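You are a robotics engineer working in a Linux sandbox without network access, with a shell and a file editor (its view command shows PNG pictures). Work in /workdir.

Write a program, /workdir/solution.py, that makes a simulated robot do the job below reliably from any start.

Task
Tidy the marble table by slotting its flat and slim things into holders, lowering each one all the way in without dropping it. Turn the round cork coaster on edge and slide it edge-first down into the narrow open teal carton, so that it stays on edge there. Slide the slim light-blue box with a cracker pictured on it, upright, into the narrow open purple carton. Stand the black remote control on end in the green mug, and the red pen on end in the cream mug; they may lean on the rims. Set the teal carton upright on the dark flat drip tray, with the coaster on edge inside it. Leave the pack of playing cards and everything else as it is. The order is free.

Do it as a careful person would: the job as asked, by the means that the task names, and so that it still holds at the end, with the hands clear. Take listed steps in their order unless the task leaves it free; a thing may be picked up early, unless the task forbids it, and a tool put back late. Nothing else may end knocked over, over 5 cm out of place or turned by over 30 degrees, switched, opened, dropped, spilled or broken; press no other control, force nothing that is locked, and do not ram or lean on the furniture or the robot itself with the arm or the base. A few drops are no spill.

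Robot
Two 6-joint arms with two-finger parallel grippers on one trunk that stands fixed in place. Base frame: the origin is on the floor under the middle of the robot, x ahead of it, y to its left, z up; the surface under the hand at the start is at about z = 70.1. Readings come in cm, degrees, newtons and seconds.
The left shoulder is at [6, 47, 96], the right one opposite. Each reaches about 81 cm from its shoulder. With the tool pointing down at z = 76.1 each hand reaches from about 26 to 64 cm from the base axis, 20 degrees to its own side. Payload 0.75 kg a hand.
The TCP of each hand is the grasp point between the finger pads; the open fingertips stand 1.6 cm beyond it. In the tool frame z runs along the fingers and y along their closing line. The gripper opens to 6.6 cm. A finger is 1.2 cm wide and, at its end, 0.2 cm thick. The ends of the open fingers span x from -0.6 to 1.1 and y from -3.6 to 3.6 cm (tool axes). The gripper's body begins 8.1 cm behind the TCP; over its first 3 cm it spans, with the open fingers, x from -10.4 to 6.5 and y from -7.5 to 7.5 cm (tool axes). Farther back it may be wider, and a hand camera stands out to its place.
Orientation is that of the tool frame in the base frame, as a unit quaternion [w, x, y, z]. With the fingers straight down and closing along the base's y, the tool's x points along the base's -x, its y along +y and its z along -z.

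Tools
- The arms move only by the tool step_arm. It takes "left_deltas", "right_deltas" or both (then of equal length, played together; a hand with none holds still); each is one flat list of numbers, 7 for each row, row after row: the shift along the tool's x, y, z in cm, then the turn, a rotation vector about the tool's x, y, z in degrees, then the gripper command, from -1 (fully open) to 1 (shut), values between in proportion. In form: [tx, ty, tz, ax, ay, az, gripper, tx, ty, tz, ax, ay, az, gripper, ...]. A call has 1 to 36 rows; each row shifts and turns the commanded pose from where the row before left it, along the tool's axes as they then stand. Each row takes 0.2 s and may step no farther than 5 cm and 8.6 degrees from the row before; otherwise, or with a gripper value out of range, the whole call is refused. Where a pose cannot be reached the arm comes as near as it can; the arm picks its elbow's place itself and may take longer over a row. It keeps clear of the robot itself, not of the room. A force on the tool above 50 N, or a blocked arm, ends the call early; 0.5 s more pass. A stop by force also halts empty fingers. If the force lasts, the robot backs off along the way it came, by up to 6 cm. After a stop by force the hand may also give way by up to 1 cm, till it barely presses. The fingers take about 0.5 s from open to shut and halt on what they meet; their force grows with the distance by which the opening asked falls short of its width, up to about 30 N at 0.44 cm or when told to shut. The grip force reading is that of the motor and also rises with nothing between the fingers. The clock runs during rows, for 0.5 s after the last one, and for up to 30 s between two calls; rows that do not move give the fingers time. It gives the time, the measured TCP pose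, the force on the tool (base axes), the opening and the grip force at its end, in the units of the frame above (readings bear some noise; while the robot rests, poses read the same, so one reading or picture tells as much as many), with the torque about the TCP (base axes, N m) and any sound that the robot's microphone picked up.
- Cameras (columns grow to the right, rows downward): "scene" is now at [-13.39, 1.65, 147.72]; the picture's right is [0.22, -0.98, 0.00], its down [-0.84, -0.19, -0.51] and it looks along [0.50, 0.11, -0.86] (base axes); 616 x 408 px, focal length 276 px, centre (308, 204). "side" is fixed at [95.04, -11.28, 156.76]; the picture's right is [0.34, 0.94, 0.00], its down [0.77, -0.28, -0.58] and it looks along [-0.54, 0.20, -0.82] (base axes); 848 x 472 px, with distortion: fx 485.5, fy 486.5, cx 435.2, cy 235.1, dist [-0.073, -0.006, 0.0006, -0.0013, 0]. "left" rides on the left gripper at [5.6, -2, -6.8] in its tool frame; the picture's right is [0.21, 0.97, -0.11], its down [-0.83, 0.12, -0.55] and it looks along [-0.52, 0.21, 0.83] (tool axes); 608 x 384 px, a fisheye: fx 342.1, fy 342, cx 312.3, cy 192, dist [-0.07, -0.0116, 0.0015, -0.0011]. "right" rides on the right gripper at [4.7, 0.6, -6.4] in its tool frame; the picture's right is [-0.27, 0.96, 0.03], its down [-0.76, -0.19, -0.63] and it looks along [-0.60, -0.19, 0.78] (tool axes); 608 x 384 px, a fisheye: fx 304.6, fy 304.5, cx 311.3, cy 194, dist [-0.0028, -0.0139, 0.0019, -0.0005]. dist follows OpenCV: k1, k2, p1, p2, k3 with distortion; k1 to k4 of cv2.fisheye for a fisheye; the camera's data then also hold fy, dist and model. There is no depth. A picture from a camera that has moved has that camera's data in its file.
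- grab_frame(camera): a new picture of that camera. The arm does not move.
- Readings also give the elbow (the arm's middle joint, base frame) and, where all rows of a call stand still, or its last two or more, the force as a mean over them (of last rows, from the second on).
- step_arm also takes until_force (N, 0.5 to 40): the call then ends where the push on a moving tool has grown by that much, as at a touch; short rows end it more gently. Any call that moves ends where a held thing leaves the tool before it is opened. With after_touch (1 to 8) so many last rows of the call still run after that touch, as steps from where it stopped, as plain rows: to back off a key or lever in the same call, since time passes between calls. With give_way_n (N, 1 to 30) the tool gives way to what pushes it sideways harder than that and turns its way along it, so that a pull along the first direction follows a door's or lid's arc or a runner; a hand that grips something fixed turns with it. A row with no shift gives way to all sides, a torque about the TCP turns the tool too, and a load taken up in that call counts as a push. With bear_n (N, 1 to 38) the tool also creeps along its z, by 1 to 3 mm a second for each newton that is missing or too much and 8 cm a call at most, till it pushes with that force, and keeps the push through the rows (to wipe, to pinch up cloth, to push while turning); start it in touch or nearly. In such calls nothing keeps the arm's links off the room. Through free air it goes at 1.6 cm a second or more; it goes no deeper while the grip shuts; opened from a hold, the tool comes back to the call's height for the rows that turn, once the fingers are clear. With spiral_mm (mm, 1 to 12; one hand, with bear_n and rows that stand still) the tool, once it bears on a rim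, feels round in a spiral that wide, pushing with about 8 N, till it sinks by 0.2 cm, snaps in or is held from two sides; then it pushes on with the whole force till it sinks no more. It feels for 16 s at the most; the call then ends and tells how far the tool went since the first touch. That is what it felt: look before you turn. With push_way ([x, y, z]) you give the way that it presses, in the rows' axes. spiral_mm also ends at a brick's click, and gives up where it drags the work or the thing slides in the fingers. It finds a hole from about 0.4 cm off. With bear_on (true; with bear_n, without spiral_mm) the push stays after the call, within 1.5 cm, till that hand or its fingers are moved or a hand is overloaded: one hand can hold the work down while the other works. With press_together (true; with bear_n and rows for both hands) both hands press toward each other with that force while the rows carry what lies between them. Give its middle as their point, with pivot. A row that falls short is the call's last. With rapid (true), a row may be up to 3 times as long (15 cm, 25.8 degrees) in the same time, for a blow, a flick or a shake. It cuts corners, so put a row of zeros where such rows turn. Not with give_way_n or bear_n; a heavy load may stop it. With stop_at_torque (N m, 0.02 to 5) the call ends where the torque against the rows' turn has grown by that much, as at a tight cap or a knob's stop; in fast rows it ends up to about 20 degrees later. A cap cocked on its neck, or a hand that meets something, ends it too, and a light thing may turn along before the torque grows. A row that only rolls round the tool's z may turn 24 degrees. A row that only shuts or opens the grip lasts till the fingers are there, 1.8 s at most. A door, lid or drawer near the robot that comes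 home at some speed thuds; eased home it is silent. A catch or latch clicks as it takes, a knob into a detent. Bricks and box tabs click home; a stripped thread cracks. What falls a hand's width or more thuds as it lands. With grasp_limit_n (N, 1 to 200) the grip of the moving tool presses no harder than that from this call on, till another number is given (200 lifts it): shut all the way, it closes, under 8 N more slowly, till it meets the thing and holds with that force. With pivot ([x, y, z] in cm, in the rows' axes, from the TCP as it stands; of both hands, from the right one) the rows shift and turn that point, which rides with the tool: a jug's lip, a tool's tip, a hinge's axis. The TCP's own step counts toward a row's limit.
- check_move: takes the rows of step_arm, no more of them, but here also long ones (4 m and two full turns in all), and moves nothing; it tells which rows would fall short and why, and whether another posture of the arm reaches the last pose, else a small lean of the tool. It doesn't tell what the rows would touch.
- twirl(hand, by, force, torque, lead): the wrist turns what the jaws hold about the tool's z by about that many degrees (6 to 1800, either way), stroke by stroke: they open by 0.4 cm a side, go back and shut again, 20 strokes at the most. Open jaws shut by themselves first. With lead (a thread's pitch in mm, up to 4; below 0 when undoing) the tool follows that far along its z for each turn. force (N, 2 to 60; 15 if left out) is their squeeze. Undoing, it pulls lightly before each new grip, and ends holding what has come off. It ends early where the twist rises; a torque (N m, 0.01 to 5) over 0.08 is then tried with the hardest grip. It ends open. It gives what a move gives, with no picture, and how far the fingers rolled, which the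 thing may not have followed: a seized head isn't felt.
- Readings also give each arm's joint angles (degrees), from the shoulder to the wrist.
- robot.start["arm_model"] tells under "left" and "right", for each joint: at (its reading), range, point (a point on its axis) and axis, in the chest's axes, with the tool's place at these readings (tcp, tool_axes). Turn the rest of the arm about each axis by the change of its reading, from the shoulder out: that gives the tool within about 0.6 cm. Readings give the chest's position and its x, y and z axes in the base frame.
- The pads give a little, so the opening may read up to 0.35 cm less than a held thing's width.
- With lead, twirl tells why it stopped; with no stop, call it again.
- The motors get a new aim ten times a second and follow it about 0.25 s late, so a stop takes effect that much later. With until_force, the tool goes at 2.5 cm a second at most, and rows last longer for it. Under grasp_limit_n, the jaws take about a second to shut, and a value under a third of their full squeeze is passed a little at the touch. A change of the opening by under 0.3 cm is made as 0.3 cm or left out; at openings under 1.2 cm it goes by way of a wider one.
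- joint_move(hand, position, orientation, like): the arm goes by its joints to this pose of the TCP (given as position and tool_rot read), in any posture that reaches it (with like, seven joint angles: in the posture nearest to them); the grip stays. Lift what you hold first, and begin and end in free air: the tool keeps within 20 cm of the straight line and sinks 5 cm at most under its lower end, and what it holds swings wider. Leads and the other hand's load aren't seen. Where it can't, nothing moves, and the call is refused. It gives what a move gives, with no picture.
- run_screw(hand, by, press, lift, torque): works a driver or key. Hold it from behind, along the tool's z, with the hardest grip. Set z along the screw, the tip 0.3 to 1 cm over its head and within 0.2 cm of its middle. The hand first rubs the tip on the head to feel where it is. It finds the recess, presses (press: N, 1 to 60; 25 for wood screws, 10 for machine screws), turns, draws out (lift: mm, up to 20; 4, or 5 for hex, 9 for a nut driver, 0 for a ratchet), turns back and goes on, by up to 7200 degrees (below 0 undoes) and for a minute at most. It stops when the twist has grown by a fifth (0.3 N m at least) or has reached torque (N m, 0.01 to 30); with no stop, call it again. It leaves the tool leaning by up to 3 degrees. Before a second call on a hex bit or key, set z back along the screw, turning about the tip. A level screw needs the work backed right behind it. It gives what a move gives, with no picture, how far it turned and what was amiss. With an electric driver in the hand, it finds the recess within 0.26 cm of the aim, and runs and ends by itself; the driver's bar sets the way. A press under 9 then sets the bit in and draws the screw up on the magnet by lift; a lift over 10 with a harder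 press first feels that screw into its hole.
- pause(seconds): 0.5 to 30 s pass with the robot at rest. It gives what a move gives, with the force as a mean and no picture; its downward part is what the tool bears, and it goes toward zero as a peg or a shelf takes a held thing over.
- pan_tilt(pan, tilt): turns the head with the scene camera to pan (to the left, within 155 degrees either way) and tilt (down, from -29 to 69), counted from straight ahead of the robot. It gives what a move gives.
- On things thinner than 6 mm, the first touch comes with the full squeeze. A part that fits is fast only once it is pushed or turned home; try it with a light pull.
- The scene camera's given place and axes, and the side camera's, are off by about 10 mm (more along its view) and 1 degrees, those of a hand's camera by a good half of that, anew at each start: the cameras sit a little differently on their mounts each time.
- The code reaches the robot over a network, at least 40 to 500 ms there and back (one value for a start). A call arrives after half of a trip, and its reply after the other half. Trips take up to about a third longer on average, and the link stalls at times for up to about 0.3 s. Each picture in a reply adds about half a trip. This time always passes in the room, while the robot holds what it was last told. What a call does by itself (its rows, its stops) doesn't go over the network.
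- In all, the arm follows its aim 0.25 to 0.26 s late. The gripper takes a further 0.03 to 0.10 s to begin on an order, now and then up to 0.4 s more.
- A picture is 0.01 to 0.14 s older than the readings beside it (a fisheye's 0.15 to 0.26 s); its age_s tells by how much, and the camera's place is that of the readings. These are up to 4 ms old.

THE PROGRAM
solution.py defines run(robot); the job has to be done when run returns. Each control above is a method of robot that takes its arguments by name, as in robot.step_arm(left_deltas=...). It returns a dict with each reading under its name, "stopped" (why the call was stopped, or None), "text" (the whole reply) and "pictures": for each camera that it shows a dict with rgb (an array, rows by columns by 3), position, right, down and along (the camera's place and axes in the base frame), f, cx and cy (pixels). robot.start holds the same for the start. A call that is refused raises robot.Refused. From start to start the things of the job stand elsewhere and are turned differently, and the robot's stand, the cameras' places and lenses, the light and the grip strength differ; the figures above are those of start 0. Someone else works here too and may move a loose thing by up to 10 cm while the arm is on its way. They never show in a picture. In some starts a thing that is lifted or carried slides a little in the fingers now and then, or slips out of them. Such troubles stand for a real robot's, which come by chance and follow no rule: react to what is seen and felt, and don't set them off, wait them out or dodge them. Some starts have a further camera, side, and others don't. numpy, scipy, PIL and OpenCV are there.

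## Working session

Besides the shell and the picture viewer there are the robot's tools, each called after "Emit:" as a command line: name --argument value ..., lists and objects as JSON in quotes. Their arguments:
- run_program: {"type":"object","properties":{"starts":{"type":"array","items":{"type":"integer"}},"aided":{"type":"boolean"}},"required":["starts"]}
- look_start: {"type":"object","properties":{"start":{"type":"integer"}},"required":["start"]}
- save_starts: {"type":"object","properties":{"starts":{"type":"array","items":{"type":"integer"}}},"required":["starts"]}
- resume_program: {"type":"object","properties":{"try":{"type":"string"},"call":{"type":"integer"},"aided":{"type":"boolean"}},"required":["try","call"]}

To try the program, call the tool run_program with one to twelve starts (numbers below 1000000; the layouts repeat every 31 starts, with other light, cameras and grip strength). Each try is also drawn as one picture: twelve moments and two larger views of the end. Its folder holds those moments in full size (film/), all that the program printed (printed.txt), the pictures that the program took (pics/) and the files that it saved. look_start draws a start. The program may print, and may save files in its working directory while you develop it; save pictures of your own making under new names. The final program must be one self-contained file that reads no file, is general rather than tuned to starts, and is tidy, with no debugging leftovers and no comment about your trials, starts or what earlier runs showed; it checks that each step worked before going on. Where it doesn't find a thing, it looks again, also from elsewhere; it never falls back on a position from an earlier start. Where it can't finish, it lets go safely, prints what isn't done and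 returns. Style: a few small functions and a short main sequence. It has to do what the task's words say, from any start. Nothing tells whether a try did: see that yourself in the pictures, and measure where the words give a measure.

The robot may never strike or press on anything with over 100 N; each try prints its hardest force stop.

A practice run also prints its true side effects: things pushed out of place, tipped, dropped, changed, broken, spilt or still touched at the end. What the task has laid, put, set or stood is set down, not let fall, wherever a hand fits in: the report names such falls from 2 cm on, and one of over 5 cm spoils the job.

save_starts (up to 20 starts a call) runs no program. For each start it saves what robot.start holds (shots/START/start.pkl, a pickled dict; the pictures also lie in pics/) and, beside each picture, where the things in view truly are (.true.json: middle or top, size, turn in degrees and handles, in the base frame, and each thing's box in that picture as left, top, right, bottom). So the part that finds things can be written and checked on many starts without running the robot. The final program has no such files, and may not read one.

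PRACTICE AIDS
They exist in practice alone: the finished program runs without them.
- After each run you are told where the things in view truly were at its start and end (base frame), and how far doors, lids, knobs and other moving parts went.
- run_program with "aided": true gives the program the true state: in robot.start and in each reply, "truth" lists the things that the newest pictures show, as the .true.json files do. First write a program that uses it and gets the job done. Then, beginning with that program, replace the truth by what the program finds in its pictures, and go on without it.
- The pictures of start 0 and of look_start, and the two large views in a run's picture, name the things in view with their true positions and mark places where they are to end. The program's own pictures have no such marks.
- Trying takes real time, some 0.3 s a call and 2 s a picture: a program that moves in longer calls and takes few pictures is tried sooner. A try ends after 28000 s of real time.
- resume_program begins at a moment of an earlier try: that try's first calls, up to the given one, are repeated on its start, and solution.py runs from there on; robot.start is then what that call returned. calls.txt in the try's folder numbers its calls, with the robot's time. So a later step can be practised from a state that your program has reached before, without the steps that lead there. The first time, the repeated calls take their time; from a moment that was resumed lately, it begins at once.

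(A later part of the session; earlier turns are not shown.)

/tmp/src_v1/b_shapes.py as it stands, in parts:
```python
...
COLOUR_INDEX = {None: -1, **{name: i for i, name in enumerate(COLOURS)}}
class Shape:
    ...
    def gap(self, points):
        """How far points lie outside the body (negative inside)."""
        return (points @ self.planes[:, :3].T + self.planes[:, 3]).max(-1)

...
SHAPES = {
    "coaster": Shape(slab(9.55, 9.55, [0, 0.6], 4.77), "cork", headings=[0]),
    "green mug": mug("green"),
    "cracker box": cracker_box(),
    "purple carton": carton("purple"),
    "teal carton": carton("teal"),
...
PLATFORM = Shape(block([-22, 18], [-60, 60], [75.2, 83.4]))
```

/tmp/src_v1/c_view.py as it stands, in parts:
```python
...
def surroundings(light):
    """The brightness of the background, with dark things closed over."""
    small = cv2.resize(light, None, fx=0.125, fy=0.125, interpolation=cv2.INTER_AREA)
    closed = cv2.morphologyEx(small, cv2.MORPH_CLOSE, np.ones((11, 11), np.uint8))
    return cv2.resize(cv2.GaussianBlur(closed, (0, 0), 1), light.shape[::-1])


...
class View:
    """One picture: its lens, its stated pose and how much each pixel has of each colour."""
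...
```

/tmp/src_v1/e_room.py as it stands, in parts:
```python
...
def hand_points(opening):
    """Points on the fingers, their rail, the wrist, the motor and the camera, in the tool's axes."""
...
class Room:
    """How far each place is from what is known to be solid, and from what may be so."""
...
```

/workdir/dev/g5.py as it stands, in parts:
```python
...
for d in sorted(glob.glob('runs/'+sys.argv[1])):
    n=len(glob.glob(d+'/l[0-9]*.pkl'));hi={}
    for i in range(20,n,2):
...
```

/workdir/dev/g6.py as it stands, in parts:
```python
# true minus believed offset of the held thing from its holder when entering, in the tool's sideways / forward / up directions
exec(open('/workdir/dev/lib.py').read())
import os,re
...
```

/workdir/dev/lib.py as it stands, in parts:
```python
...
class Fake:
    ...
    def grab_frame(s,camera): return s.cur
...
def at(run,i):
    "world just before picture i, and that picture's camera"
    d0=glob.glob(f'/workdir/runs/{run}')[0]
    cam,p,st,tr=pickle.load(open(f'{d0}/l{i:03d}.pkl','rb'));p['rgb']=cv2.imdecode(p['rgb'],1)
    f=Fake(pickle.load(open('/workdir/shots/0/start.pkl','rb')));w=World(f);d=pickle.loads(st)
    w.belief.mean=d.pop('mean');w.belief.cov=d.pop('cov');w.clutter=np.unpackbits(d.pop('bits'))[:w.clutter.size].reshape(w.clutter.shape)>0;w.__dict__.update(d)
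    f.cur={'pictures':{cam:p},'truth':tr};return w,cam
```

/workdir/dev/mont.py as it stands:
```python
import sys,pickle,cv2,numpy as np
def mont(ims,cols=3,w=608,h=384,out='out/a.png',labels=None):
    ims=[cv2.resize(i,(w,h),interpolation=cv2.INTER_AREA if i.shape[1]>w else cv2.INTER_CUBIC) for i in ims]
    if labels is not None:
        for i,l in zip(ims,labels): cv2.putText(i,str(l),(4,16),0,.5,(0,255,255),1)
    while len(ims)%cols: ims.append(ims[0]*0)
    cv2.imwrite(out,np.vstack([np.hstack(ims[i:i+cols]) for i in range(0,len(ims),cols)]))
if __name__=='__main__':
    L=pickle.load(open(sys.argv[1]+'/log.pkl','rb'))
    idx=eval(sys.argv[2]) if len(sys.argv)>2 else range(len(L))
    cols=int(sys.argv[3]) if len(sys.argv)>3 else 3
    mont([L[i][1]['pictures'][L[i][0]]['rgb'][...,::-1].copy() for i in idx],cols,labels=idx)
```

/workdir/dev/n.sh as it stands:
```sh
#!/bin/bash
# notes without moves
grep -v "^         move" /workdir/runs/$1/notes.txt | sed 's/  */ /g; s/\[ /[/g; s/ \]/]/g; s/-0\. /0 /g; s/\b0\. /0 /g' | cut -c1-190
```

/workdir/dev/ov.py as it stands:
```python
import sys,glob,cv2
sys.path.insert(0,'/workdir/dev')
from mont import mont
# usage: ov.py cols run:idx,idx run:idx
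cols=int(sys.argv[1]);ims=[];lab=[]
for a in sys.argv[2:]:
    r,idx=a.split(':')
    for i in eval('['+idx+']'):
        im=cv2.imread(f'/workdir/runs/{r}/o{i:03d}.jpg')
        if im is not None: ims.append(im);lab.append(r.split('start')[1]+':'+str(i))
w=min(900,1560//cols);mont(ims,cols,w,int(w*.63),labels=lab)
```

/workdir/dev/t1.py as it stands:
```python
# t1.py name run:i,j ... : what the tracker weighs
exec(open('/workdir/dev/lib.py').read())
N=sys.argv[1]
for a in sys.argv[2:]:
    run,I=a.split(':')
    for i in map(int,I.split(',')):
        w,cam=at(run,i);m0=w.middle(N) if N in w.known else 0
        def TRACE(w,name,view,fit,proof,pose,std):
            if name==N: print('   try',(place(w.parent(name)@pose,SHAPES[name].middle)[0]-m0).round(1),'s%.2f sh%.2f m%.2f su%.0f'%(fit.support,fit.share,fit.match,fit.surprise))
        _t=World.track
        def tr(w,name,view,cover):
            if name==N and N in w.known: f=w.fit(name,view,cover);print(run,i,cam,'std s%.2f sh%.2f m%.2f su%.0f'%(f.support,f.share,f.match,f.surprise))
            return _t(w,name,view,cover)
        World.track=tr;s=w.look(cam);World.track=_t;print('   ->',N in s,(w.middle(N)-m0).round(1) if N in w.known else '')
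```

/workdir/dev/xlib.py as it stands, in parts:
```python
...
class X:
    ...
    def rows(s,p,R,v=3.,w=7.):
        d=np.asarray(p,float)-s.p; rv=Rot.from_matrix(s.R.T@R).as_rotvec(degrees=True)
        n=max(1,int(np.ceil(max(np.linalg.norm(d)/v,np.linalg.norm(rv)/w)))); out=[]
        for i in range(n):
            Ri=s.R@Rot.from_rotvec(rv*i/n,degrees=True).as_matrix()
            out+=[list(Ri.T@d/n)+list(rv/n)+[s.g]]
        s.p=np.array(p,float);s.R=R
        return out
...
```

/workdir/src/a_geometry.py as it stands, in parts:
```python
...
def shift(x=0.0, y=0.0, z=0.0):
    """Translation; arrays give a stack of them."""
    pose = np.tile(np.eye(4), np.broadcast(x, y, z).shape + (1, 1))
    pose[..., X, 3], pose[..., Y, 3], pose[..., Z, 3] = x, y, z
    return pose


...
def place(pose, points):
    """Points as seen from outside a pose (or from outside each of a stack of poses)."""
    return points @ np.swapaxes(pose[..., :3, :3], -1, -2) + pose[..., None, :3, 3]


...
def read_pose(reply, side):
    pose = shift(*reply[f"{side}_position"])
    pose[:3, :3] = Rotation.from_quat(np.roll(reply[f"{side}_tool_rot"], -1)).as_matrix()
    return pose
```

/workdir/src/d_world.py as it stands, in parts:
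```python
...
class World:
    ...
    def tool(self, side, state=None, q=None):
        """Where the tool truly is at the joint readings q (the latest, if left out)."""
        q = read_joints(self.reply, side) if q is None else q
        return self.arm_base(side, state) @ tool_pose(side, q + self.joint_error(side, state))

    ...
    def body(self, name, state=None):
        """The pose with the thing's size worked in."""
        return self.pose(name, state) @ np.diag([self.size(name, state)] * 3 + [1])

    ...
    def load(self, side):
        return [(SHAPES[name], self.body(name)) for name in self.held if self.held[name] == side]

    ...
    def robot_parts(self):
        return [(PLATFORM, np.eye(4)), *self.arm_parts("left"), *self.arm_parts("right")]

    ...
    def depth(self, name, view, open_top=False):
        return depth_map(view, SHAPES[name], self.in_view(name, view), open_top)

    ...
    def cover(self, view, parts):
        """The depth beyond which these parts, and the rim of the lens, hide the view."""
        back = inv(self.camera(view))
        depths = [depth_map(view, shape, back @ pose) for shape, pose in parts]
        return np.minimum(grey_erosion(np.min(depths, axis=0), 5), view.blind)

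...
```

Emit:
run_program --starts '[104,105,106,107]' --aided true

```text
start 104: the program ran to its end; ended at 1270 s after 673 calls; force stops 0; side effects: none; picture: runs/020_start104/film.png
truly, at the start (base frame, cm): remote control middle [22.4, -3.9, 71.6], turned -178.0 degrees; mug top [35.5, -26.7, 71.5], turned -74.0 degrees; pen middle [24.8, 12.9, 71.3], turned -153.0 degrees; mug top [53.7, -9.0, 71.5], turned 74.0 degrees; coaster middle [36.8, 26.0, 78.3], turned -91.0 degrees; tea carton top [40.1, 5.1, 71.0], turned 103.0 degrees; cracker box middle [39.6, 48.6, 76.8], turned 42.0 degrees; tea carton top [36.8, 26.0, 71.0], turned -1.0 degrees; peppermint tea box middle [40.1, 5.1, 74.4], turned 103.0 degrees; drip tray middle [62.2, 13.2, 71.5], turned 12.0 degrees; pack of cards middle [34.9, -7.0, 81.3], turned -91.0 degrees; mug middle [38.2, -7.0, 75.5], turned -1.0 degrees; berry tea box middle [36.8, 26.0, 74.4], turned -1.0 degrees; mug middle [54.2, -7.3, 75.5], turned 74.0 degrees; mug middle [36.0, -28.4, 75.5], turned -74.0 degrees; embossed glass middle [50.7, 38.2, 76.2], turned -6.0 degrees
truly, at the end (base frame, cm): remote control middle [21.9, -13.8, 71.6], turned -178.0 degrees; mug top [35.5, -26.7, 71.5], turned -74.0 degrees; pen middle [53.1, -8.5, 77.4], turned -73.0 degrees; mug top [53.7, -9.0, 71.5], turned 74.0 degrees; coaster middle [61.3, 14.5, 76.0], turned 12.0 degrees; tea carton top [60.1, 14.2, 71.3], turned -168.0 degrees; cracker box middle [36.4, 26.7, 77.1], turned 91.0 degrees; tea carton top [36.6, 26.5, 71.0], turned 1.0 degrees; peppermint tea box middle [60.1, 14.2, 74.7], turned -168.0 degrees; drip tray middle [62.2, 13.2, 71.5], turned 12.0 degrees; embossed glass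 middle [48.6, 63.2, 76.2], turned -133.0 degrees
truly, parts that move: tea box flap turns from 0 (shut) to 160 (open) degrees: 80 at the start, 80 to 80 on the way, 80 at the end
inject drop teal carton 1.5
Setback: injected drop.
inject drop coaster 1.4
Setback: injected drop.
Setback: there is no room to take the coaster.
inject drop cracker box 1.2
Setback: injected drop.
Setback: the coaster still covers the purple carton.
Setback: the remote or the load has shifted.
Setback: the fingers did not get to the remote.
Setback: the remote does not show where it should.
Setback: the fingers did not get to the remote.
Setback: the remote does not show where it should.
Setback: the fingers did not get to the remote.
Setback: the remote does not show where it should.
inject drop pen 3.9
Setback: injected drop.
Setback: the pen has been moved.
Setback: the fingers did not get to the remote.
Setback: the fingers did not get to the remote.
Setback: the fingers did not get to the remote.
Setback: the fingers did not get to the remote.
Setback: the fingers did not get to the remote.
Setback: the fingers did not get to the remote.
Setback: the fingers did not get to the remote.
Not done: putting the remote in its place, the green mug.

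start 105: the program ran to its end; ended at 1846 s after 807 calls; force stops 0; side effects: none; picture: runs/020_start105/film.png
truly, at the start (base frame, cm): remote control middle [25.7, -22.4, 71.3], turned -178.0 degrees; pen middle [24.3, -2.3, 70.9], turned 98.0 degrees; coaster middle [36.3, 17.8, 78.3], turned -84.0 degrees; tea carton top [36.4, 2.0, 70.7], turned -53.0 degrees; cracker box middle [28.4, 34.7, 76.7], turned -165.0 degrees; tea carton top [36.3, 17.8, 70.7], turned 6.0 degrees; peppermint tea box middle [36.4, 2.0, 74.2], turned -53.0 degrees; drip tray middle [64.2, 14.6, 71.2], turned 177.0 degrees; pack of cards middle [38.6, -15.1, 80.8], turned -84.0 degrees; mug middle [41.8, -14.8, 75.2], turned 6.0 degrees; berry tea box middle [36.3, 17.8, 74.2], turned 6.0 degrees; mug middle [41.9, -34.3, 75.2], turned -82.0 degrees; mug middle [57.5, -15.4, 75.2], turned -77.0 degrees; embossed glass middle [49.2, 32.6, 75.8], turned 14.0 degrees; embossed glass middle [59.9, 30.3, 75.8], turned 27.0 degrees; folded paper middle [65.3, -17.8, 71.0], its own corners [[64.6, -11.6, 71.7], [65.4, -24.2, 70.4], [66.1, -24.1, 70.4], [65.1, -11.5, 71.7]], 100% lying open
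truly, at the end (base frame, cm): remote control middle [41.5, -32.7, 79.9], turned -125.0 degrees; pen middle [57.6, -14.4, 77.0], turned 89.0 degrees; mug top [57.1, -13.7, 71.1], turned -77.0 degrees; coaster middle [36.0, 18.5, 75.2], turned -70.0 degrees; tea carton top [62.9, 15.8, 71.0], turned -4.0 degrees; cracker box middle [28.4, 34.7, 76.7], turned -165.0 degrees; tea carton top [36.0, 17.4, 70.7], turned 6.0 degrees; peppermint tea box middle [62.9, 15.8, 74.5], turned -4.0 degrees; drip tray middle [64.2, 14.6, 71.2], turned 177.0 degrees; embossed glass middle [47.0, 58.8, 75.8], turned -106.0 degrees
inject drop teal carton 2.3
Setback: injected drop.
inject drop coaster 1.1
Setback: injected drop.
Setback: the coaster is not where it was.
Setback: the coaster is not where it was.
Setback: the coaster is not where it was.
Setback: the coaster is nowhere to be seen.
Setback: the coaster still covers the purple carton.
inject drop remote 3.3
Setback: injected drop.
inject drop pen 2.8
Setback: injected drop.
Setback: the coaster is not where it was.
Setback: the coaster is not where it was.
Setback: the coaster is not where it was.
Setback: the coaster is not where it was.
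Setback: the coaster is not where it was.
Setback: the coaster is not where it was.
Setback: the coaster is not where it was.
Setback: the coaster still covers the purple carton.
Not done: putting the coaster in its place, the teal carton.
Not done: putting the cracker box in its place, the purple carton.

start 106: the program ran to its end; ended at 1057 s after 459 calls; force stops 0; side effects: none; picture: runs/020_start106/film.png
truly, at the start (base frame, cm): remote control middle [31.2, -55.5, 71.9], turned 78.0 degrees; mug top [19.6, -68.6, 71.7], turned -30.0 degrees; pen middle [26.5, -34.9, 71.5], turned -10.0 degrees; mug top [46.9, -50.2, 71.7], turned -88.0 degrees; coaster middle [37.7, -11.5, 78.6], turned -96.0 degrees; tea carton top [34.3, -24.8, 71.3], turned 173.0 degrees; cracker box middle [37.4, 4.8, 77.1], turned 113.0 degrees; tea carton top [37.7, -11.5, 71.3], turned -6.0 degrees; peppermint tea box middle [34.3, -24.8, 74.7], turned 173.0 degrees; drip tray middle [62.2, -26.6, 71.8], turned 155.0 degrees; pack of cards middle [32.5, -44.1, 81.5], turned -96.0 degrees; berry tea box middle [37.7, -11.5, 74.7], turned -6.0 degrees; mug middle [35.8, -44.5, 75.8], turned -6.0 degrees; embossed glass middle [51.0, 1.3, 76.4], turned 13.0 degrees; mug middle [46.9, -52.0, 75.8], turned -88.0 degrees; mug middle [21.2, -69.5, 75.8], turned -30.0 degrees
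truly, at the end (base frame, cm): remote control middle [19.4, -68.8, 80.5], turned 80.0 degrees; mug top [19.6, -68.6, 71.7], turned -30.0 degrees; pen middle [47.7, -48.0, 78.4], turned 72.0 degrees; mug top [46.9, -50.2, 71.7], turned -88.0 degrees; coaster middle [59.3, -26.8, 76.3], turned 155.0 degrees; tea carton top [60.2, -27.4, 71.6], turned -24.0 degrees; cracker box middle [37.9, -11.7, 77.3], turned -97.0 degrees; peppermint tea box middle [60.2, -27.4, 75.0], turned -24.0 degrees; drip tray middle [62.2, -26.6, 71.8], turned 155.0 degrees; mug middle [21.2, -69.5, 75.8], turned -30.0 degrees; pack of cards middle [32.7, -44.0, 81.5], turned -100.0 degrees; crisp box middle [47.0, -74.8, 73.1], turned -104.0 degrees; mug middle [36.0, -44.3, 75.8], turned -7.0 degrees; mug middle [46.9, -52.0, 75.8], turned -88.0 degrees
truly, parts that move: tea box flap turns from 0 (shut) to 160 (open) degrees: 75.1 at the start, 75.1 to 75.1 on the way, 75.1 at the end
inject drop teal carton 2.8
Setback: injected drop.
inject drop coaster 1.8
Setback: injected drop.
inject drop cracker box 2.6
Setback: injected drop.
Setback: the cracker box has been moved.
inject drop remote 1.7
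Setback: injected drop.
Setback: the remote does not show where it should.
Setback: the remote is not where it was.
Setback: the green mug or the load has shifted.
Setback: the green mug or the load has shifted.
Setback: the green mug or the load has shifted.
inject drop pen 1.5
Setback: injected drop.

start 107: the program ran to its end; ended at 841 s after 407 calls; force stops 0; side effects: none; picture: runs/020_start107/film.png
truly, at the start (base frame, cm): remote control middle [23.4, -2.3, 72.3], turned -171.0 degrees; mug top [35.9, -18.2, 72.1], turned -143.0 degrees; pen middle [29.4, 6.4, 71.9], turned 83.0 degrees; mug top [51.8, -2.0, 72.1], turned 119.0 degrees; coaster middle [36.0, 40.1, 79.0], turned -90.0 degrees; tea carton top [34.3, 27.5, 71.7], turned -26.0 degrees; cracker box middle [27.1, 55.9, 77.5], turned 97.0 degrees; tea carton top [36.0, 40.1, 71.7], turned 0.0 degrees; peppermint tea box middle [34.3, 27.5, 75.1], turned -26.0 degrees; drip tray middle [65.7, 31.7, 72.2], turned 14.0 degrees; pack of cards middle [34.7, 7.1, 81.8], turned -90.0 degrees; mug middle [38.0, 7.1, 76.1], turned 0.0 degrees; berry tea box middle [36.0, 40.1, 75.1], turned 0.0 degrees; mug middle [34.4, -19.2, 76.1], turned -143.0 degrees; mug middle [50.9, -0.4, 76.1], turned 119.0 degrees; embossed glass middle [57.3, 48.4, 76.6], turned 26.0 degrees
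truly, at the end (base frame, cm): remote control middle [36.1, -17.9, 80.8], turned -138.0 degrees; mug top [35.9, -18.2, 72.1], turned -143.0 degrees; pen middle [51.6, -2.8, 77.9], turned 86.0 degrees; mug top [51.8, -2.0, 72.1], turned 119.0 degrees; coaster middle [64.3, 32.3, 76.7], turned 162.0 degrees; tea carton top [63.8, 32.4, 72.0], turned -166.0 degrees; cracker box middle [36.3, 40.6, 77.8], turned 88.0 degrees; tea carton top [36.2, 40.7, 71.7], turned -2.0 degrees; peppermint tea box middle [63.8, 32.4, 75.4], turned -166.0 degrees; drip tray middle [65.7, 31.7, 72.2], turned 14.0 degrees; embossed glass middle [46.5, 73.1, 76.6], turned -64.0 degrees; embossed glass middle [53.5, 62.1, 76.6], turned -11.0 degrees
truly, parts that move: tea box flap turns from 0 (shut) to 160 (open) degrees: 80 at the start, 80 to 80 on the way, 80 at the end
inject drop teal carton 3.0
Setback: injected drop.
inject drop coaster 2.8
Setback: injected drop.
inject drop cracker box 1.2
Setback: injected drop.
inject drop remote 2.8
Setback: injected drop.
inject drop pen 1.1
Setback: injected drop.
```

```bash
cd /workdir && export OMP_NUM_THREADS=1; dev/n.sh 020_start104 | sed -n '/DROP coaster/,/> pick cracker/p' | cut -c1-130 | head -20; echo ....;  sed -n '/PLAN remote/,$p' runs/020_start104/notes.txt | sed 's/  */ /g' | cut -c1-130 | head -62
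```

```text
DROP coaster 1.4
! SETBACK pick injected drop
 try coaster [35.8 26.6 78.7] sup 0.78 share 0.67 match 0.57
 pic 39 s 248 coas gree crac purp teal crea pen tray 
PLAN coaster left inf False False
PLAN cracker box left 0.2 False False
> pick cracker box
....
PLAN remote left 9.6 True True
> push remote
 move l 47 to [-56. 29. 93. -44. 48. 157.] miss [-0.09 0.1 -0.48] w 0.0
 pic 46 l 303 gree remo pen 
 move l 4 to [-56. 32. 96. -52. 64. 141.] miss [0.05 0.02 0.2 ] w 0.0
 move l 4 to [-55. 37. 97. -54. 60. 146.] miss [ 0.08 0.05 -0.18] w 0.0
 pic 47 l 307 remo 
confirm remote True [ 0. -0. -0. -0. -0. -0.] [ 2.5 -0.9 2.7 -0.4 -0. -0.1]
 move l 4 to [-55. 43. 96. -56. 57. 151.] miss [ 0.01 -0.07 0. ] w 0.0
 pic 48 l 310 LOST {'remote'}
 try remote [ 64. -56. 71.9] sup 0.72 share 1.00 match 0.72
 try remote [ 32.4 -61.6 71.9] sup 0.44 share 1.00 match 0.53
 try remote [ 50.5 -80.8 71.9] sup 0.42 share 0.99 match 0.48
 pic 49 s 310 coas gree crac purp teal crea tray LOST {'remote'}
confirm remote False [-0. 0. 0. 0. -0. 0.] [-0. -0. -0. 0.1 0.1 -0.4]
! SETBACK push the remote or the load has shifted
 move l 12 to [-55. 32. 96. -52. 64. 141.] miss [-0.11 0.07 -0.09] w 0.0
 try remote [ 64. -55.9 71.9] sup 0.71 share 1.00 match 0.73
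 try remote [ 32.5 -61.7 71.9] sup 0.36 share 1.00 match 0.58
 try remote [ 50.7 -80.4 71.9] sup 0.40 share 0.98 match 0.48
 pic 50 s 314 coas gree crac purp teal crea pen tray LOST {'remote'}
> survey
 move l 25 to [-27. 21. 74. -14. 91. 1.] miss [-0.17 0.03 0.25] w 0.0
 try remote [ 21.5 -13.1 71.8] sup 0.82 share 1.00 match 0.75
 try remote [21.4 -6.7 71.8] sup 0.64 share 0.85 match 0.42
 try remote [ 57. -61.4 71.8] sup 0.51 share 1.00 match 0.51
 pic 51 l 322 coas gree crac purp crea remo pen tray NEW remote [-0.2 -9.8 0.1]
 move l 6 to [-23. 14. 90. -20. 88. -11.] miss [-0.11 0.04 -0.05] w 0.0
 pic 52 l 325 coas gree crac purp crea remo pen 
 move l 9 to [-37. 23. 74. 1. 68. -15.] miss [-0.08 0.17 0.17] w 0.0
 pic 53 l 329 teal crea tray 
 move l 7 to [-45. 17. 80. -12. 88. -38.] miss [ 0.05 -0.13 -0.01] w 0.0
 pic 54 l 332 coas gree crac purp crea remo pen 
 move l 7 to [-35. 27. 73. -1. 69. -19.] miss [-0.12 -0.09 -0.17] w 0.0
 pic 55 l 336 teal crea tray 
 move l 33 to [ 50. -14. 100. 0. 90. 0.] miss [-0.11 -0.03 0.1 ] w 0.0
 move r 36 to [ 42. 30. 80. -20. 98. -70.] miss [-0.17 0.2 -0.14] w 6.61
 pic 56 r 354 gree remo 
 move r 15 to [35. 24. 84. 17. 88. 21.] miss [ 0.04 -0.02 -0.11] w 6.61
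 pic 57 r 359 gree purp crea pen 
 move r 27 to [ 33. 22. 68. -3. 61. -159.] miss [ 0.13 -0.23 -0.42] w 6.61
 pic 58 r 367 coas gree crac purp teal crea tray 
 move r 27 to [49. 13. 86. 5. 67. 20.] miss [0.26 0.15 0.32] w 6.61
 pic 59 r 374 coas gree crac purp teal crea pen tray 
 move r 16 to [ 63. 26. 68. 16. 37. 105.] miss [0.07 0.08 0.03] w 6.61
 pic 60 r 380 coas crac purp teal crea pen tray 
 move r 45 to [-50. -14. 100. 0. 90. 0.] miss [-0.34 0.22 -0.18] w 6.61
 pic 61 s 391 coas gree crac purp teal crea pen tray 
PLAN remote right 14.1 True True
> push remote
 move r 37 to [ 33. 18. 96. 34. 67. -143.] miss [ 0.01 -0.06 0.02] w 0.0
 pic 62 r 402 coas crac purp remo pen 
 move r 8 to [ 46. 21. 117. 45. 67. -134.] miss [0.47 0.57 0.26] w 0.0
 move r 4 to [ 46. 28. 117. 48. 62. -140.] miss [-0.01 0.12 3.64] w 0.0
 pic 63 r 406 pen 
 pic 64 s 406 coas crac purp teal crea pen tray 
confirm remote False [ 0. 0. -0. -0. 0. -0.] [5.7 0.1 5.3 0.1 0.2 0.6]
 move r 4 to [ 45. 35. 116. 51. 58. -145.] miss [0.16 0.28 1.69] w 0.0
 move r 1 to [ 45. 35. 116. 51. 58. -145.] miss [0.45 0.47 1.76] w 0.0
 move r 1 to [ 45. 35. 116. 50. 58. -145.] miss [0.46 0.55 1.79] w 0.0
 move r 1 to [ 45. 35. 116. 51. 58. -145.] miss [0.58 0.64 1.78] w 0.0
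 pic 65 r 413 remo pen 
```

```bash
cd /workdir && export OMP_NUM_THREADS=1; sed -n '/pic 65 /,$p' runs/020_start104/notes.txt | sed 's/  */ /g' | cut -c1-130 | head -16; grep -n "step_arm" runs/020_start104/calls.txt | sed -n '150,153p' | cut -c1-300; python3 dev/ov.py 3 020_start104:49,63,64
```

```text
 pic 65 r 413 remo pen 
confirm remote True [-0.1 -0. -0.1 -0.2 -0.1 -0.3] [ 0.9 0.8 1.4 -1.8 -0.8 -0.3]
 move r 2 to [ 45. 35. 116. 51. 59. -144.] miss [-0.21 -0.29 1.33] w 0.0
 move r 1 to [ 45. 35. 116. 51. 59. -144.] miss [0.58 0.54 1.67] w 0.0
 move r 1 to [ 45. 35. 116. 51. 59. -144.] miss [0.56 0.54 1.69] w 0.0
 move r 1 to [ 45. 35. 116. 51. 59. -144.] miss [0.39 0.53 1.66] w 0.0
 pic 66 r 418 remo pen 
confirm remote True [-0. 0. -0. -0.1 -0. -0.1] [ 1.1 0.6 1.2 -1.4 -0.4 -1.1]
 move r 2 to [ 45. 35. 116. 50. 59. -144.] miss [0.39 0.53 1.68] w 0.0
 move r 1 to [ 45. 35. 116. 50. 59. -144.] miss [0.4 0.54 1.68] w 0.0
 move r 1 to [ 45. 35. 116. 50. 59. -144.] miss [0.45 0.52 1.68] w 0.0
 move r 1 to [ 45. 35. 116. 50. 59. -144.] miss [0.45 0.52 1.68] w 0.0
 pic 67 r 423 remo pen 
confirm remote True [-0. 0. -0. -0.1 -0. -0.1] [ 1.1 0.7 1.3 -1.5 -0.4 -1. ]
 move r 2 to [ 45. 35. 116. 50. 59. -144.] miss [0.49 0.55 1.71] w 0.0
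 move r 1 to [ 45. 35. 116. 50. 59. -144.] miss [0.46 0.52 1.7 ] w 0.0
231:231 463.8 s step_arm
234:234 466.9 s step_arm
235:235 468.0 s step_arm
236:236 469.1 s step_arm
```

View /workdir/out/a.png

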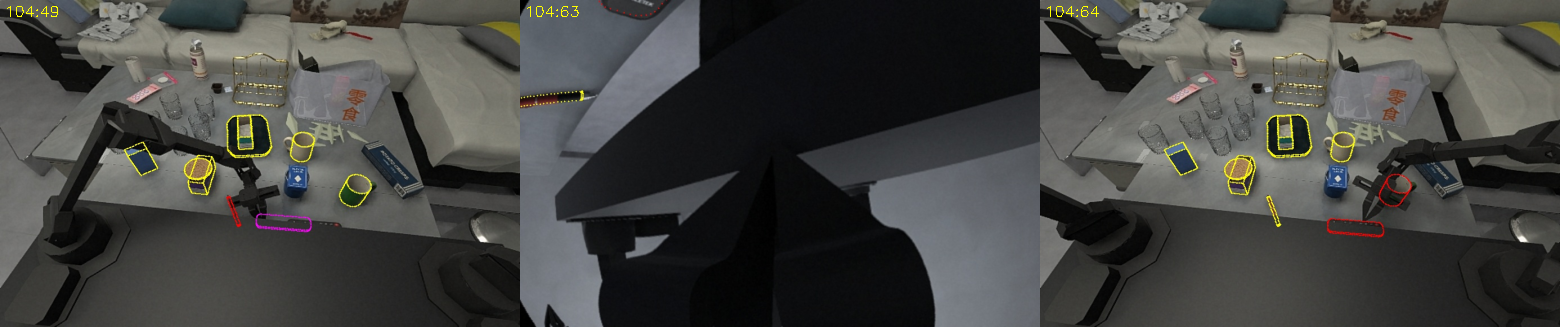

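```bash
cd /workdir && awk '$2>401 && $2<414' runs/020_start104/calls.txt; cat > solution.py <<'E'
import cv2
def run(robot):
    print(robot.start['text'][:900])
    for c in ('side','scene'):
        try: cv2.imwrite(c+'_x.png',robot.grab_frame(camera=c)['pictures'][c]['rgb'][...,::-1])
        except Exception as e: print(e)
E
export OMP_NUM_THREADS=1; python3 - <<'E'
exec(open('dev/lib.py').read())
for i in (47,48,63,65):
    w,c=at('020_start104',i);T=w.tool(c);P=place(T,hand_points(0));R=Room(w,'remote')
    g=PLATFORM.gap(P);m=SHAPES['green mug'].gap(place(inv(w.body('green mug')),P));d=R.gap(R.doubtful,P)
    print(i,c,'tip',(T@shift(z=1.6))[:3,3],'z',T[:3,2],'x',T[:3,0],'plat',g.min().round(1),hand_points(0)[g.argmin()],'mug',m.min().round(1),hand_points(0)[m.argmin()],'doubt',d.min().round(1),hand_points(0)[d.argmin()],w.reply[c+'_force'],w.reply[c+'_position'])
    print(w.reply['text'][:200].replace('\n',' | '),'...',w.reply['text'][-200:].replace('\n',' | '))
E
```

```text
187 402.1 s step_arm
188 402.2 s grab_frame
189 405.7 s step_arm
190 406.5 s step_arm
191 406.7 s grab_frame
192 407.4 s grab_frame
193 409.7 s step_arm
194 410.8 s step_arm
195 411.8 s step_arm
196 412.9 s step_arm
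197 413.1 s grab_frame
47 left tip [18.4   2.5  80.07] z [-0.6  -0.37 -0.71] x [ 0.74  0.06 -0.67] plat 0.1 [-0.3 -0.2  1.6] mug 23.1 [ 1.9  7.5 -8.1] doubt 6.7 [ 1.9  7.5 -8.1] [0.3, 1.8, 5.1] [19.8, 2.35, 80.94]
time_s: 307.4 | left_position: [19.8, 2.35, 80.94] | left_tool_rot: [0.179, 0.92, 0.102, -0.332] | left_force: [0.3, 1.8, 5.1] | left_moment: [0.11, 0.24, -0.25] | left_width: 0.0 | left_grip_force: 23.1 | left_joi ...  126.49] | left joints allow a turn about the tool's z of: [30.0, -320.0] | chest position: [-0.01, 0.01, 96.02] | chest axes: [[1.0, 0.0, 0.0], [0.0, 1.0, 0.0], [0.0, 0.0, 1.0]] | head pan, tilt: [6.6, 52.0]
48 left tip [18.33  2.37 76.26] z [-0.6  -0.38 -0.7 ] x [ 0.74  0.05 -0.67] plat 0.1 [-0.3 -0.2  1.6] mug 23.1 [ 1.9  7.5 -8.1] doubt 4.3 [ 1.9  7.5 -8.1] [-7.3, 10.1, 6.7] [19.9, 2.27, 77.18]
time_s: 309.6 | left_position: [19.9, 2.27, 77.18] | left_tool_rot: [0.183, 0.92, 0.102, -0.331] | left_force: [-7.3, 10.1, 6.7] | left_moment: [0.14, 0.25, -0.24] | left_width: 0.0 | left_grip_force: 23.1 | left_j ...  126.49] | left joints allow a turn about the tool's z of: [20.0, -320.0] | chest position: [-0.01, 0.01, 96.02] | chest axes: [[1.0, 0.0, 0.0], [0.0, 1.0, 0.0], [0.0, 0.0, 1.0]] | head pan, tilt: [6.6, 52.0]
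63 right tip [ 18.03 -13.59  83.65] z [-0.62  0.34 -0.7 ] x [ 0.62 -0.33 -0.71] plat 0.4 [0.8 0.2 1.6] mug 6.7 [ 6.4  2.3 -9.5] doubt 7.6 [ 1.9 -7.5 -8.1] [3.0, 1.5, 5.7] [19.15, -14.73, 84.32]
time_s: 406.5 | left_position: [25.04, 69.78, 108.77] | left_tool_rot: [0.03, -0.422, 0.906, 0.016] | left_force: [7.7, 8.1, 6.9] | left_moment: [-0.25, 0.17, 0.04] | left_width: 0.0 | left_grip_force: 22.9 | left_ ... degrees) | right joints allow a turn about the tool's z of: [60.0, -40.0] | chest position: [-0.01, 0.01, 96.02] | chest axes: [[1.0, 0.0, 0.0], [0.0, 1.0, 0.0], [0.0, 0.0, 1.0]] | head pan, tilt: [6.6, 52.0]
65 right tip [ 18.75 -13.07  77.76] z [-0.61  0.36 -0.71] x [ 0.62 -0.34 -0.7 ] plat 0.5 [-0.3  0.2  1.6] mug 4.8 [ 6.4  2.3 -9.5] doubt 2.3 [ 1.9 -7.5 -8.1] [-8.2, -8.0, 5.0] [19.85, -14.26, 78.46]
time_s: 412.9 | left_position: [25.04, 69.78, 108.77] | left_tool_rot: [0.03, -0.422, 0.906, 0.016] | left_force: [8.6, 8.4, 6.1] | left_moment: [-0.22, 0.2, -0.03] | left_width: 0.0 | left_grip_force: 23.4 | left_ ... 118.39] | right joints allow a turn about the tool's z of: [310.0, -30.0] | chest position: [-0.01, 0.01, 96.02] | chest axes: [[1.0, 0.0, 0.0], [0.0, 1.0, 0.0], [0.0, 0.0, 1.0]] | head pan, tilt: [6.6, 52.0]
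```

```bash
cd /workdir && export OMP_NUM_THREADS=1; python3 - <<'E' | cut -c1-420 | head -24
exec(open('dev/lib.py').read())
import os,re,collections
C=collections.Counter();ex={}
for d in sorted(glob.glob('runs/01[679]*')+glob.glob('runs/020*')):
    for f in sorted(glob.glob(d+'/l[0-9]*.pkl')):
        r=pickle.loads(pickle.load(open(f,'rb'))[2])['reply']
        for l in r['text'].split('\n'):
            if not re.match(r'(time_s|left_|right_|chest|head pan|(left|right) joints allow)',l):
                k=re.sub(r'[-\d.]+','#',l)[:90];C[k]+=1;ex.setdefault(k,[]).append((f[5:-4],l))
for k,n in C.most_common(): print(n,sorted({e[0].split('/')[0] for e in ex[k]})[:6],ex[k][0][0][-4:],ex[k][0][1])
w,c=at('020_start104',63);print([k for k in w.reply]);print([l for l in w.reply['text'].split('\n') if 'degrees' in l])
w,c=at('020_start104',65);print([l for l in w.reply['text'].split('\n') if 'degrees' in l])
E
```

```text
4 ['020_start104'] l063 right hand out of reach, approached as far as the arm can: row 1 (row 1: the arm would meet the robot's body; short by 0.3 cm and 0.0 degrees)
2 ['020_start104'] l150 right hand out of reach, approached as far as the arm can: row 1 (row 1: the arm is stretched; short by 1.0 cm and 1.0 degrees)
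['stopped', 'text', 'time_s', 'left_position', 'left_tool_rot', 'left_force', 'left_moment', 'left_width', 'left_grip_force', 'left_joint angles', 'left_elbow', 'right_position', 'right_tool_rot', 'right_force', 'right_moment', 'right_width', 'right_grip_force', 'right_joint angles', 'right_elbow', 'right hand out of reach, approached as far as the arm can', "right joints allow a turn about the tool's z of", 'chest p
["right hand out of reach, approached as far as the arm can: row 1 (row 1: the arm would meet the robot's body; short by 0.3 cm and 0.0 degrees)"]
[]
```

```bash
cd /workdir && export OMP_NUM_THREADS=1; cat > dev/g7.py <<'E'
# small true nudges of things that were not held or being handled
import glob,pickle,sys,re,numpy as np
TN={'remote control':'remote','peppermint tea box':'teal carton','berry tea box':'purple carton'}
for d in sorted(glob.glob('runs/'+sys.argv[1])):
    last={};ph={};p=''
    for l in open(d+'/notes.txt'):
        if l[0]=='>': p=l[2:-1]
        m=re.match(r'  pic (\d+)',l)
        if m: ph[int(m[1])]=p
    for i,f in enumerate(sorted(glob.glob(d+'/l[0-9]*.pkl'))):
        cam,p,st,tr=pickle.load(open(f,'rb'));s=pickle.loads(st)
        for n in s['held']: last.pop(n,None)
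        for t in tr or []:
            if 'centre' not in t: continue
            n=TN.get(t['name'],t['name'])
            if n in('mug','embossed glass','folded paper'):
                ms=[k for k in last if k.startswith(n)];near=[k for k in ms if np.linalg.norm(last[k][1][:3]-t['centre'])<(11 if n=='mug' else 3)]
                n=min(near,key=lambda k:np.linalg.norm(last[k][1][:3]-t['centre'])) if near else f'{n}{len(ms)}'
            if n in s['held']: continue
            v=np.r_[t['centre'],t.get('yaw',0),t.get('tilt',0)]
            if n in last and np.linalg.norm((v-last[n][1])[:3])>float(sys.argv[2]) and n not in s['inside'] and 'push '+n!=ph.get(i): print(d[5:],last[n][0],'-',i,n,(v-last[n][1]).round(1),'|',ph.get(last[n][0]),'->',ph.get(i))
            last[n]=i,v
E
python3 dev/g7.py 020_start106 0.2 | head -20;  dev/n.sh 020_start106 | sed -n '/DROP remote/,/> let_go remote/p' | grep -v "^ try" | cut -c1-150 | head -70
```

```text
020_start106 27 - 28 folded paper2 [-1.6 -1.6 -0.4  0.   0. ] | survey -> survey
020_start106 29 - 29 folded paper2 [1.6 1.6 0.4 0.  0. ] | survey -> survey
020_start106 57 - 93 folded paper2 [-1.6 -1.6 -0.4  0.   0. ] | slot_in coaster -> pick remote
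020_start106 100 - 101 remote [-6.7  4.1  0.   0.   0. ] | pick remote -> pick remote
020_start106 112 - 113 mug0 [ 0.2  0.2  0.  -1.   0. ] | pick remote -> pick remote
020_start106 112 - 113 pack of cards [ 0.2  0.1  0.  -4.   0. ] | pick remote -> pick remote
020_start106 153 - 153 folded paper2 [1.6 1.6 0.4 0.  0. ] | slot_in pen -> slot_in pen
020_start106 153 - 154 folded paper2 [-1.6 -1.6 -0.4  0.   0. ] | slot_in pen -> slot_in pen
020_start106 160 - 160 folded paper2 [1.6 1.6 0.4 0.  0. ] | slot_in pen -> slot_in pen
020_start106 160 - 161 folded paper2 [-1.6 -1.6 -0.4  0.   0. ] | slot_in pen -> slot_in pen
020_start106 161 - 161 folded paper2 [1.6 1.6 0.4 0.  0. ] | slot_in pen -> slot_in pen
020_start106 161 - 162 folded paper2 [-1.6 -1.6 -0.4  0.   0. ] | slot_in pen -> let_go pen cream mug
DROP remote 1.7
! SETBACK pick injected drop
 pic 97 s 634 crac purp teal crea remo pen tray NEW remote [0.2 0 -12.9]
PLAN remote right 2.0 False False
> pick remote
 pic 98 r 638 crac purp crea remo tray 
 pic 99 r 643 
 pic 100 s 643 crac purp teal crea remo pen tray 
confirm remote True [0 0 0 0 0 -0.] [0.7 0.7 3.9 0 -0.3 -0.4]
 pic 101 r 647 
 pic 102 s 647 crac purp teal crea pen tray 
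confirm remote False [0 0 0 0 0 0.] [-0.1 0.1 0 -0.2 -0.1 0.1]
! SETBACK pick the remote does not show where it should
PLAN remote right 2.0 False False
> pick remote
 pic 103 r 655 purp crea tray 
 pic 104 s 655 crac purp teal crea pen tray 
 pic 105 r 660 purp crea tray 
 pic 106 s 660 crac purp teal crea pen tray 
 pic 107 r 664 purp crea tray 
 pic 108 s 664 crac purp teal crea pen tray 
! SETBACK pick the remote is not where it was
 pic 109 s 664 crac purp teal crea remo pen tray 
PLAN remote right 8.6 False False
> pick remote
 pic 110 r 674 coas teal crea remo tray 
 pic 111 r 680 gree purp crea remo pen 
confirm remote True [0.1 0.2 -0.2 0 -0.1 0.] [-0.2 -0.5 3.7 -0.2 0 0.2]
 pic 112 r 683 crea remo pen 
confirm remote True [0 0 0 0 0 0.1] [0.1 0 -0.1 0 -0.3 0.3]
 pic 113 r 692 crea remo pen 
confirm remote True [0 0 0 0 -0.1 0.] [0.1 0 0.1 -0.2 0.2 0.1]
 pic 114 r 696 remo* pen T:[2.8 0 1.6] err [-0.2 0 0.3] tilt 0 z71.0
{'remote', 'pen'}
 pic 115 r 701 gree purp pen T:[2.3 -0.1 3.] err [-0.7 -0.1 1.8] tilt 32 z77.9
> slot_in remote
 pic 116 r 710 coas gree teal remo* T:[2. -0.2 3.7] err [-1. -0.2 2.5] tilt 79 z85.2
 pic 117 r 729 T:[2.3 -0.2 3.7] err [-0.7 -0.2 2.5] tilt 131 z87.5
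 pic 118 l 729 gree crac purp remo* pen NEW remote [2. 1.1 0.6] T:[2.3 -0.1 3.7] err [0.1 -0.2 0.2] tilt 131 z87.5
confirm green mug True [-1.1 0 0.5 -0.4 47.4 -0.4] [12.6 0.2 1.8 -0.5 47.2 -0.5]
! SETBACK slot_in the green mug or the load has shifted
> slot_in remote
 pic 119 r 752 gree purp remo* pen T:[1.8 0.1 3.7] err [-0.2 0 0.4] tilt 79 z86.9
 pic 120 r 768 coas teal crea remo* tray T:[1.9 -0.1 3.7] err [-0.1 -0.1 0.4] tilt 91 z85.5
 pic 121 l 768 gree crac purp crea remo* pen T:[2. -0.1 3.7] err [0.3 0 0.1] tilt 91 z85.5
confirm green mug True [0.3 0 -0.2 -2.8 1.5 -2.8] [9.4 0.1 10.3 -2.6 1.6 -2.6]
 pic 122 r 773 coas purp teal crea remo* pen T:[2. -0.1 3.8] err [0.3 0 0.3] tilt 89 z81.7
 pic 123 l 773 gree crac purp crea remo* pen T:[2. -0.1 3.8] err [0.4 0 0.2] tilt 89 z81.7
confirm green mug True [0 0 0 -1.3 -0.3 -1.5] [0 -0.1 -0.1 -1.1 -0.6 -1.4]
 pic 124 r 781 purp teal crea remo* pen T:[2. -0.1 3.7] err [0.4 0 0.3] tilt 89 z78.7
 pic 125 l 781 gree crac purp crea remo* pen NEW remote [-1.2 -0.1 0.1] T:[2. -0.1 3.7] err [-0.5 0 1.1] tilt 89 z78.7
confirm green mug True [-1.3 0 1.3 1.3 9.9 1.4] [3.2 0.1 6.9 0.8 9.8 1.4]
! SETBACK slot_in the green mug or the load has shifted
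> slot_in remote
 pic 126 r 802 gree purp remo* pen T:[1.9 -0.1 3.8] err [-0.6 0 1.1] tilt 77 z85.1
 pic 127 r 818 purp teal crea remo* pen tray T:[1.9 -0.1 3.7] err [-0.5 -0.1 1.] tilt 80 z84.9
 pic 128 l 818 coas gree crac purp teal crea remo* pen tray T:[1.9 -0.1 3.7] err [-0.5 -0.1 1.] tilt 80 z84.9
confirm green mug True [0 0 -0.1 0.6 0 1.2] [6.9 -0.1 11.9 1. 0.2 1.5]
 pic 129 r 824 purp teal crea remo* pen T:[1.9 -0.1 3.8] err [-0.5 0 1.] tilt 80 z81.4
 pic 130 l 824 coas gree crac purp teal crea remo* pen tray NEW remote [1.1 -0.1 -0.6] T:[1.9 -0.1 3.8] err [0.2 0.1 -0.1] tilt 80 z81.4
confirm green mug True [1.5 0 -1.4 -2.8 -11.6 -2.5] [1.5 0 -1.4 -2.9 -11.8 -2.3]
! SETBACK slot_in the green mug or the load has shifted
> slot_in remote
 pic 131 r 845 gree remo* pen T:[1.9 0 3.8] err [0.2 0.1 0.3] tilt 88 z89.7
 pic 132 r 860 coas crac purp teal crea remo* tray T:[2.1 -0.1 3.6] err [0.4 0 0.1] tilt 90 z85.4
 pic 133 l 860 gree crea remo* pen T:[2. -0.1 3.6] err [0.4 0 0.1] tilt 90 z85.4
confirm green mug True [0 0 0 -1.5 -0.2 -1.9] [9.1 0.1 10.5 -1.3 -0.2 -1.2]
 pic 134 r 868 crac purp teal crea remo* T:[2.1 0 3.7] err [0.5 0.1 0.2] tilt 90 z81.8
 pic 135 l 868 gree crea remo* pen T:[2.1 0 3.6] err [0.5 0.1 0.1] tilt 90 z81.8
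confirm green mug True [0 0 0 -1.1 -0.1 -1.3] [0.1 0 0.1 -1.1 -0.5 -0.8]
```

```bash
cd /workdir && export OMP_NUM_THREADS=1; python3 dev/t1.py remote 020_start106:99,103,104,125 | cut -c1-100; python3 dev/ov.py 3 020_start106:99,103,104,110,113,125
```

```text
020_start106 99 right std s0.57 sh0.81 m0.08 su1
   try [-7.5  1.   0.1] s0.29 sh1.00 m0.19 su4
   try [ 0.2 -0.4  0.1] s0.72 sh0.75 m0.11 su2
   try [  4.6 -17.8   0.1] s0.65 sh0.02 m0.02 su0
   -> False [-0.  0.  0.]
020_start106 103 right std s0.03 sh1.00 m-0.72 su0
   try [-11.3   4.8   0.1] s0.41 sh0.93 m0.49 su1
   try [-15.   -1.1   0.1] s0.36 sh0.73 m0.23 su0
   try [13.9  3.9  0.1] s0.30 sh0.05 m0.03 su0
   -> False [-0. -0. -0.]
020_start106 104 scene std s0.01 sh0.89 m-0.71 su0
   try [-7.4  4.8  0.1] s0.67 sh0.47 m0.14 su0
   -> False [-0. -0. -0.]
020_start106 125 left std s0.49 sh0.54 m0.46 su1
   try [-1.  -0.1  0.1] s0.70 sh0.52 m0.44 su1
   -> True [-1.2 -0.1  0.1]
```

View /workdir/out/a.png

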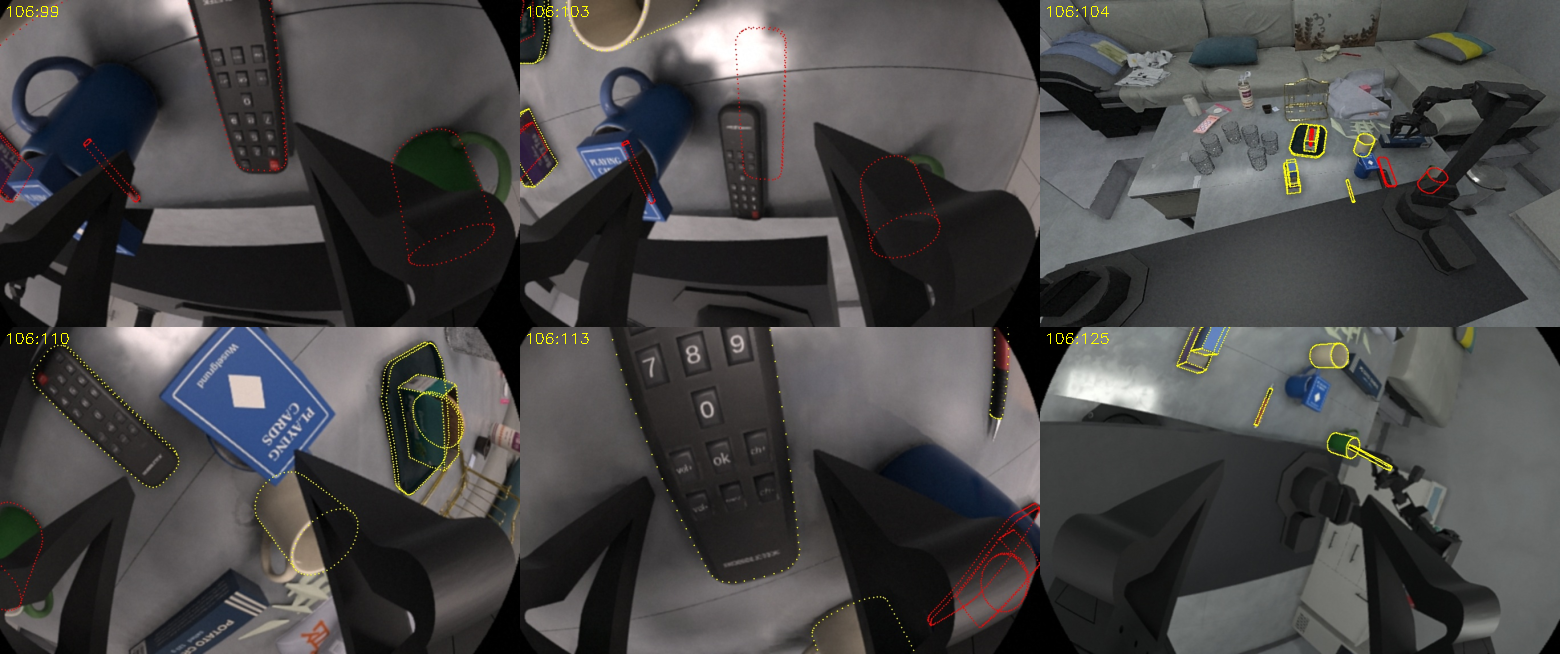

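```bash
cd /workdir && export OMP_NUM_THREADS=1; cat > dev/c1.py <<'E'
# colour statistics of a loose thing where it is believed to be, per camera
exec(open('/workdir/dev/lib.py').read())
import os
N=sys.argv[1];rows=[]
for d in sorted(sum((glob.glob('/workdir/runs/'+p) for p in sys.argv[2].split(',')),[])):
    run=os.path.basename(d);L=open(d+'/notes.txt').read().split('> pick '+N)
    if len(L)<2: continue
    import re
    for i in list(map(int,re.findall(r'  pic (\d+) [lr]',L[1])))[:2]:
        w,c=at(run,i);p=w.robot.cur['pictures'][c];v=View(c,p)
        m=grey_erosion(w.depth(N,v)<w.cover(v,w.robot_parts()),5)
        if m.sum()<30: continue
        rgb=np.exp(v.log)-.08;a,b=v.log[...,0]-v.log[...,1],v.log[...,2]-v.log[...,1];light=rgb.mean(2);su=surroundings(light);l2=light/np.clip(su,.85,1.7)
        f=lambda x:np.percentile(x[::2,::2][m],[50,85])
        rows.append((v.colours[::2,::2,SHAPES[N].main_colour][m].mean(),run,i,'sat',f(np.hypot(a,b)),'hue',f(np.degrees(np.arctan2(b,a)))[0].round(),'light',f(l2),'sur',f(su)[0].round(2)))
for r in sorted(rows,key=lambda r:r[0])[:12]: print('%.2f'%r[0],*r[1:])
print(len(rows))
E
python3 dev/c1.py remote '01[679]*,020*'
```

```text
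0.27 016_start6 64 sat [0.05 0.06] hue -45.0 light [0.77 0.89] sur 0.85
0.30 016_start6 63 sat [0.04 0.05] hue -39.0 light [0.74 0.9 ] sur 0.97
0.36 016_start7 63 sat [0.03 0.04] hue -43.0 light [0.7  0.87] sur 0.93
0.36 017_start18 61 sat [0.04 0.05] hue -40.0 light [0.76 0.97] sur 0.99
0.37 017_start14 60 sat [0.03 0.04] hue -39.0 light [0.7  0.88] sur 1.01
0.38 017_start15 65 sat [0.04 0.05] hue -32.0 light [0.68 0.85] sur 0.96
0.39 017_start18 60 sat [0.04 0.05] hue -45.0 light [0.68 0.81] sur 0.99
0.39 016_start8 64 sat [0.05 0.06] hue -47.0 light [0.68 0.83] sur 0.87
0.41 020_start105 140 sat [0.03 0.04] hue -2.0 light [0.67 0.82] sur 1.14
0.41 016_start7 64 sat [0.03 0.04] hue -43.0 light [0.68 0.92] sur 0.95
0.42 016_start8 63 sat [0.03 0.04] hue -22.0 light [0.67 0.84] sur 1.04
0.42 019_start103 99 sat [0.03 0.04] hue -21.0 light [0.68 0.88] sur 0.94
44
```

```bash
cd /workdir && export OMP_NUM_THREADS=1; cat > dev/c2.py <<'E'
exec(open('/workdir/dev/lib.py').read())
ims=[]
for a in sys.argv[2:]:
    run,i=a.split(':');w,c=at(run,int(i));p=w.robot.cur['pictures'][c];v=View(c,p)
    ims+=[p['rgb'][...,::-1].copy(),np.repeat((v.colours[...,COLOUR_INDEX[sys.argv[1]]]*255).astype(np.uint8)[...,None],3,2)]
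mont(ims,4,390,246)
E
python3 dev/c2.py black 016_start6:64 017_start18:61 020_start106:99 020_start106:103
```

```text
(no output)
```

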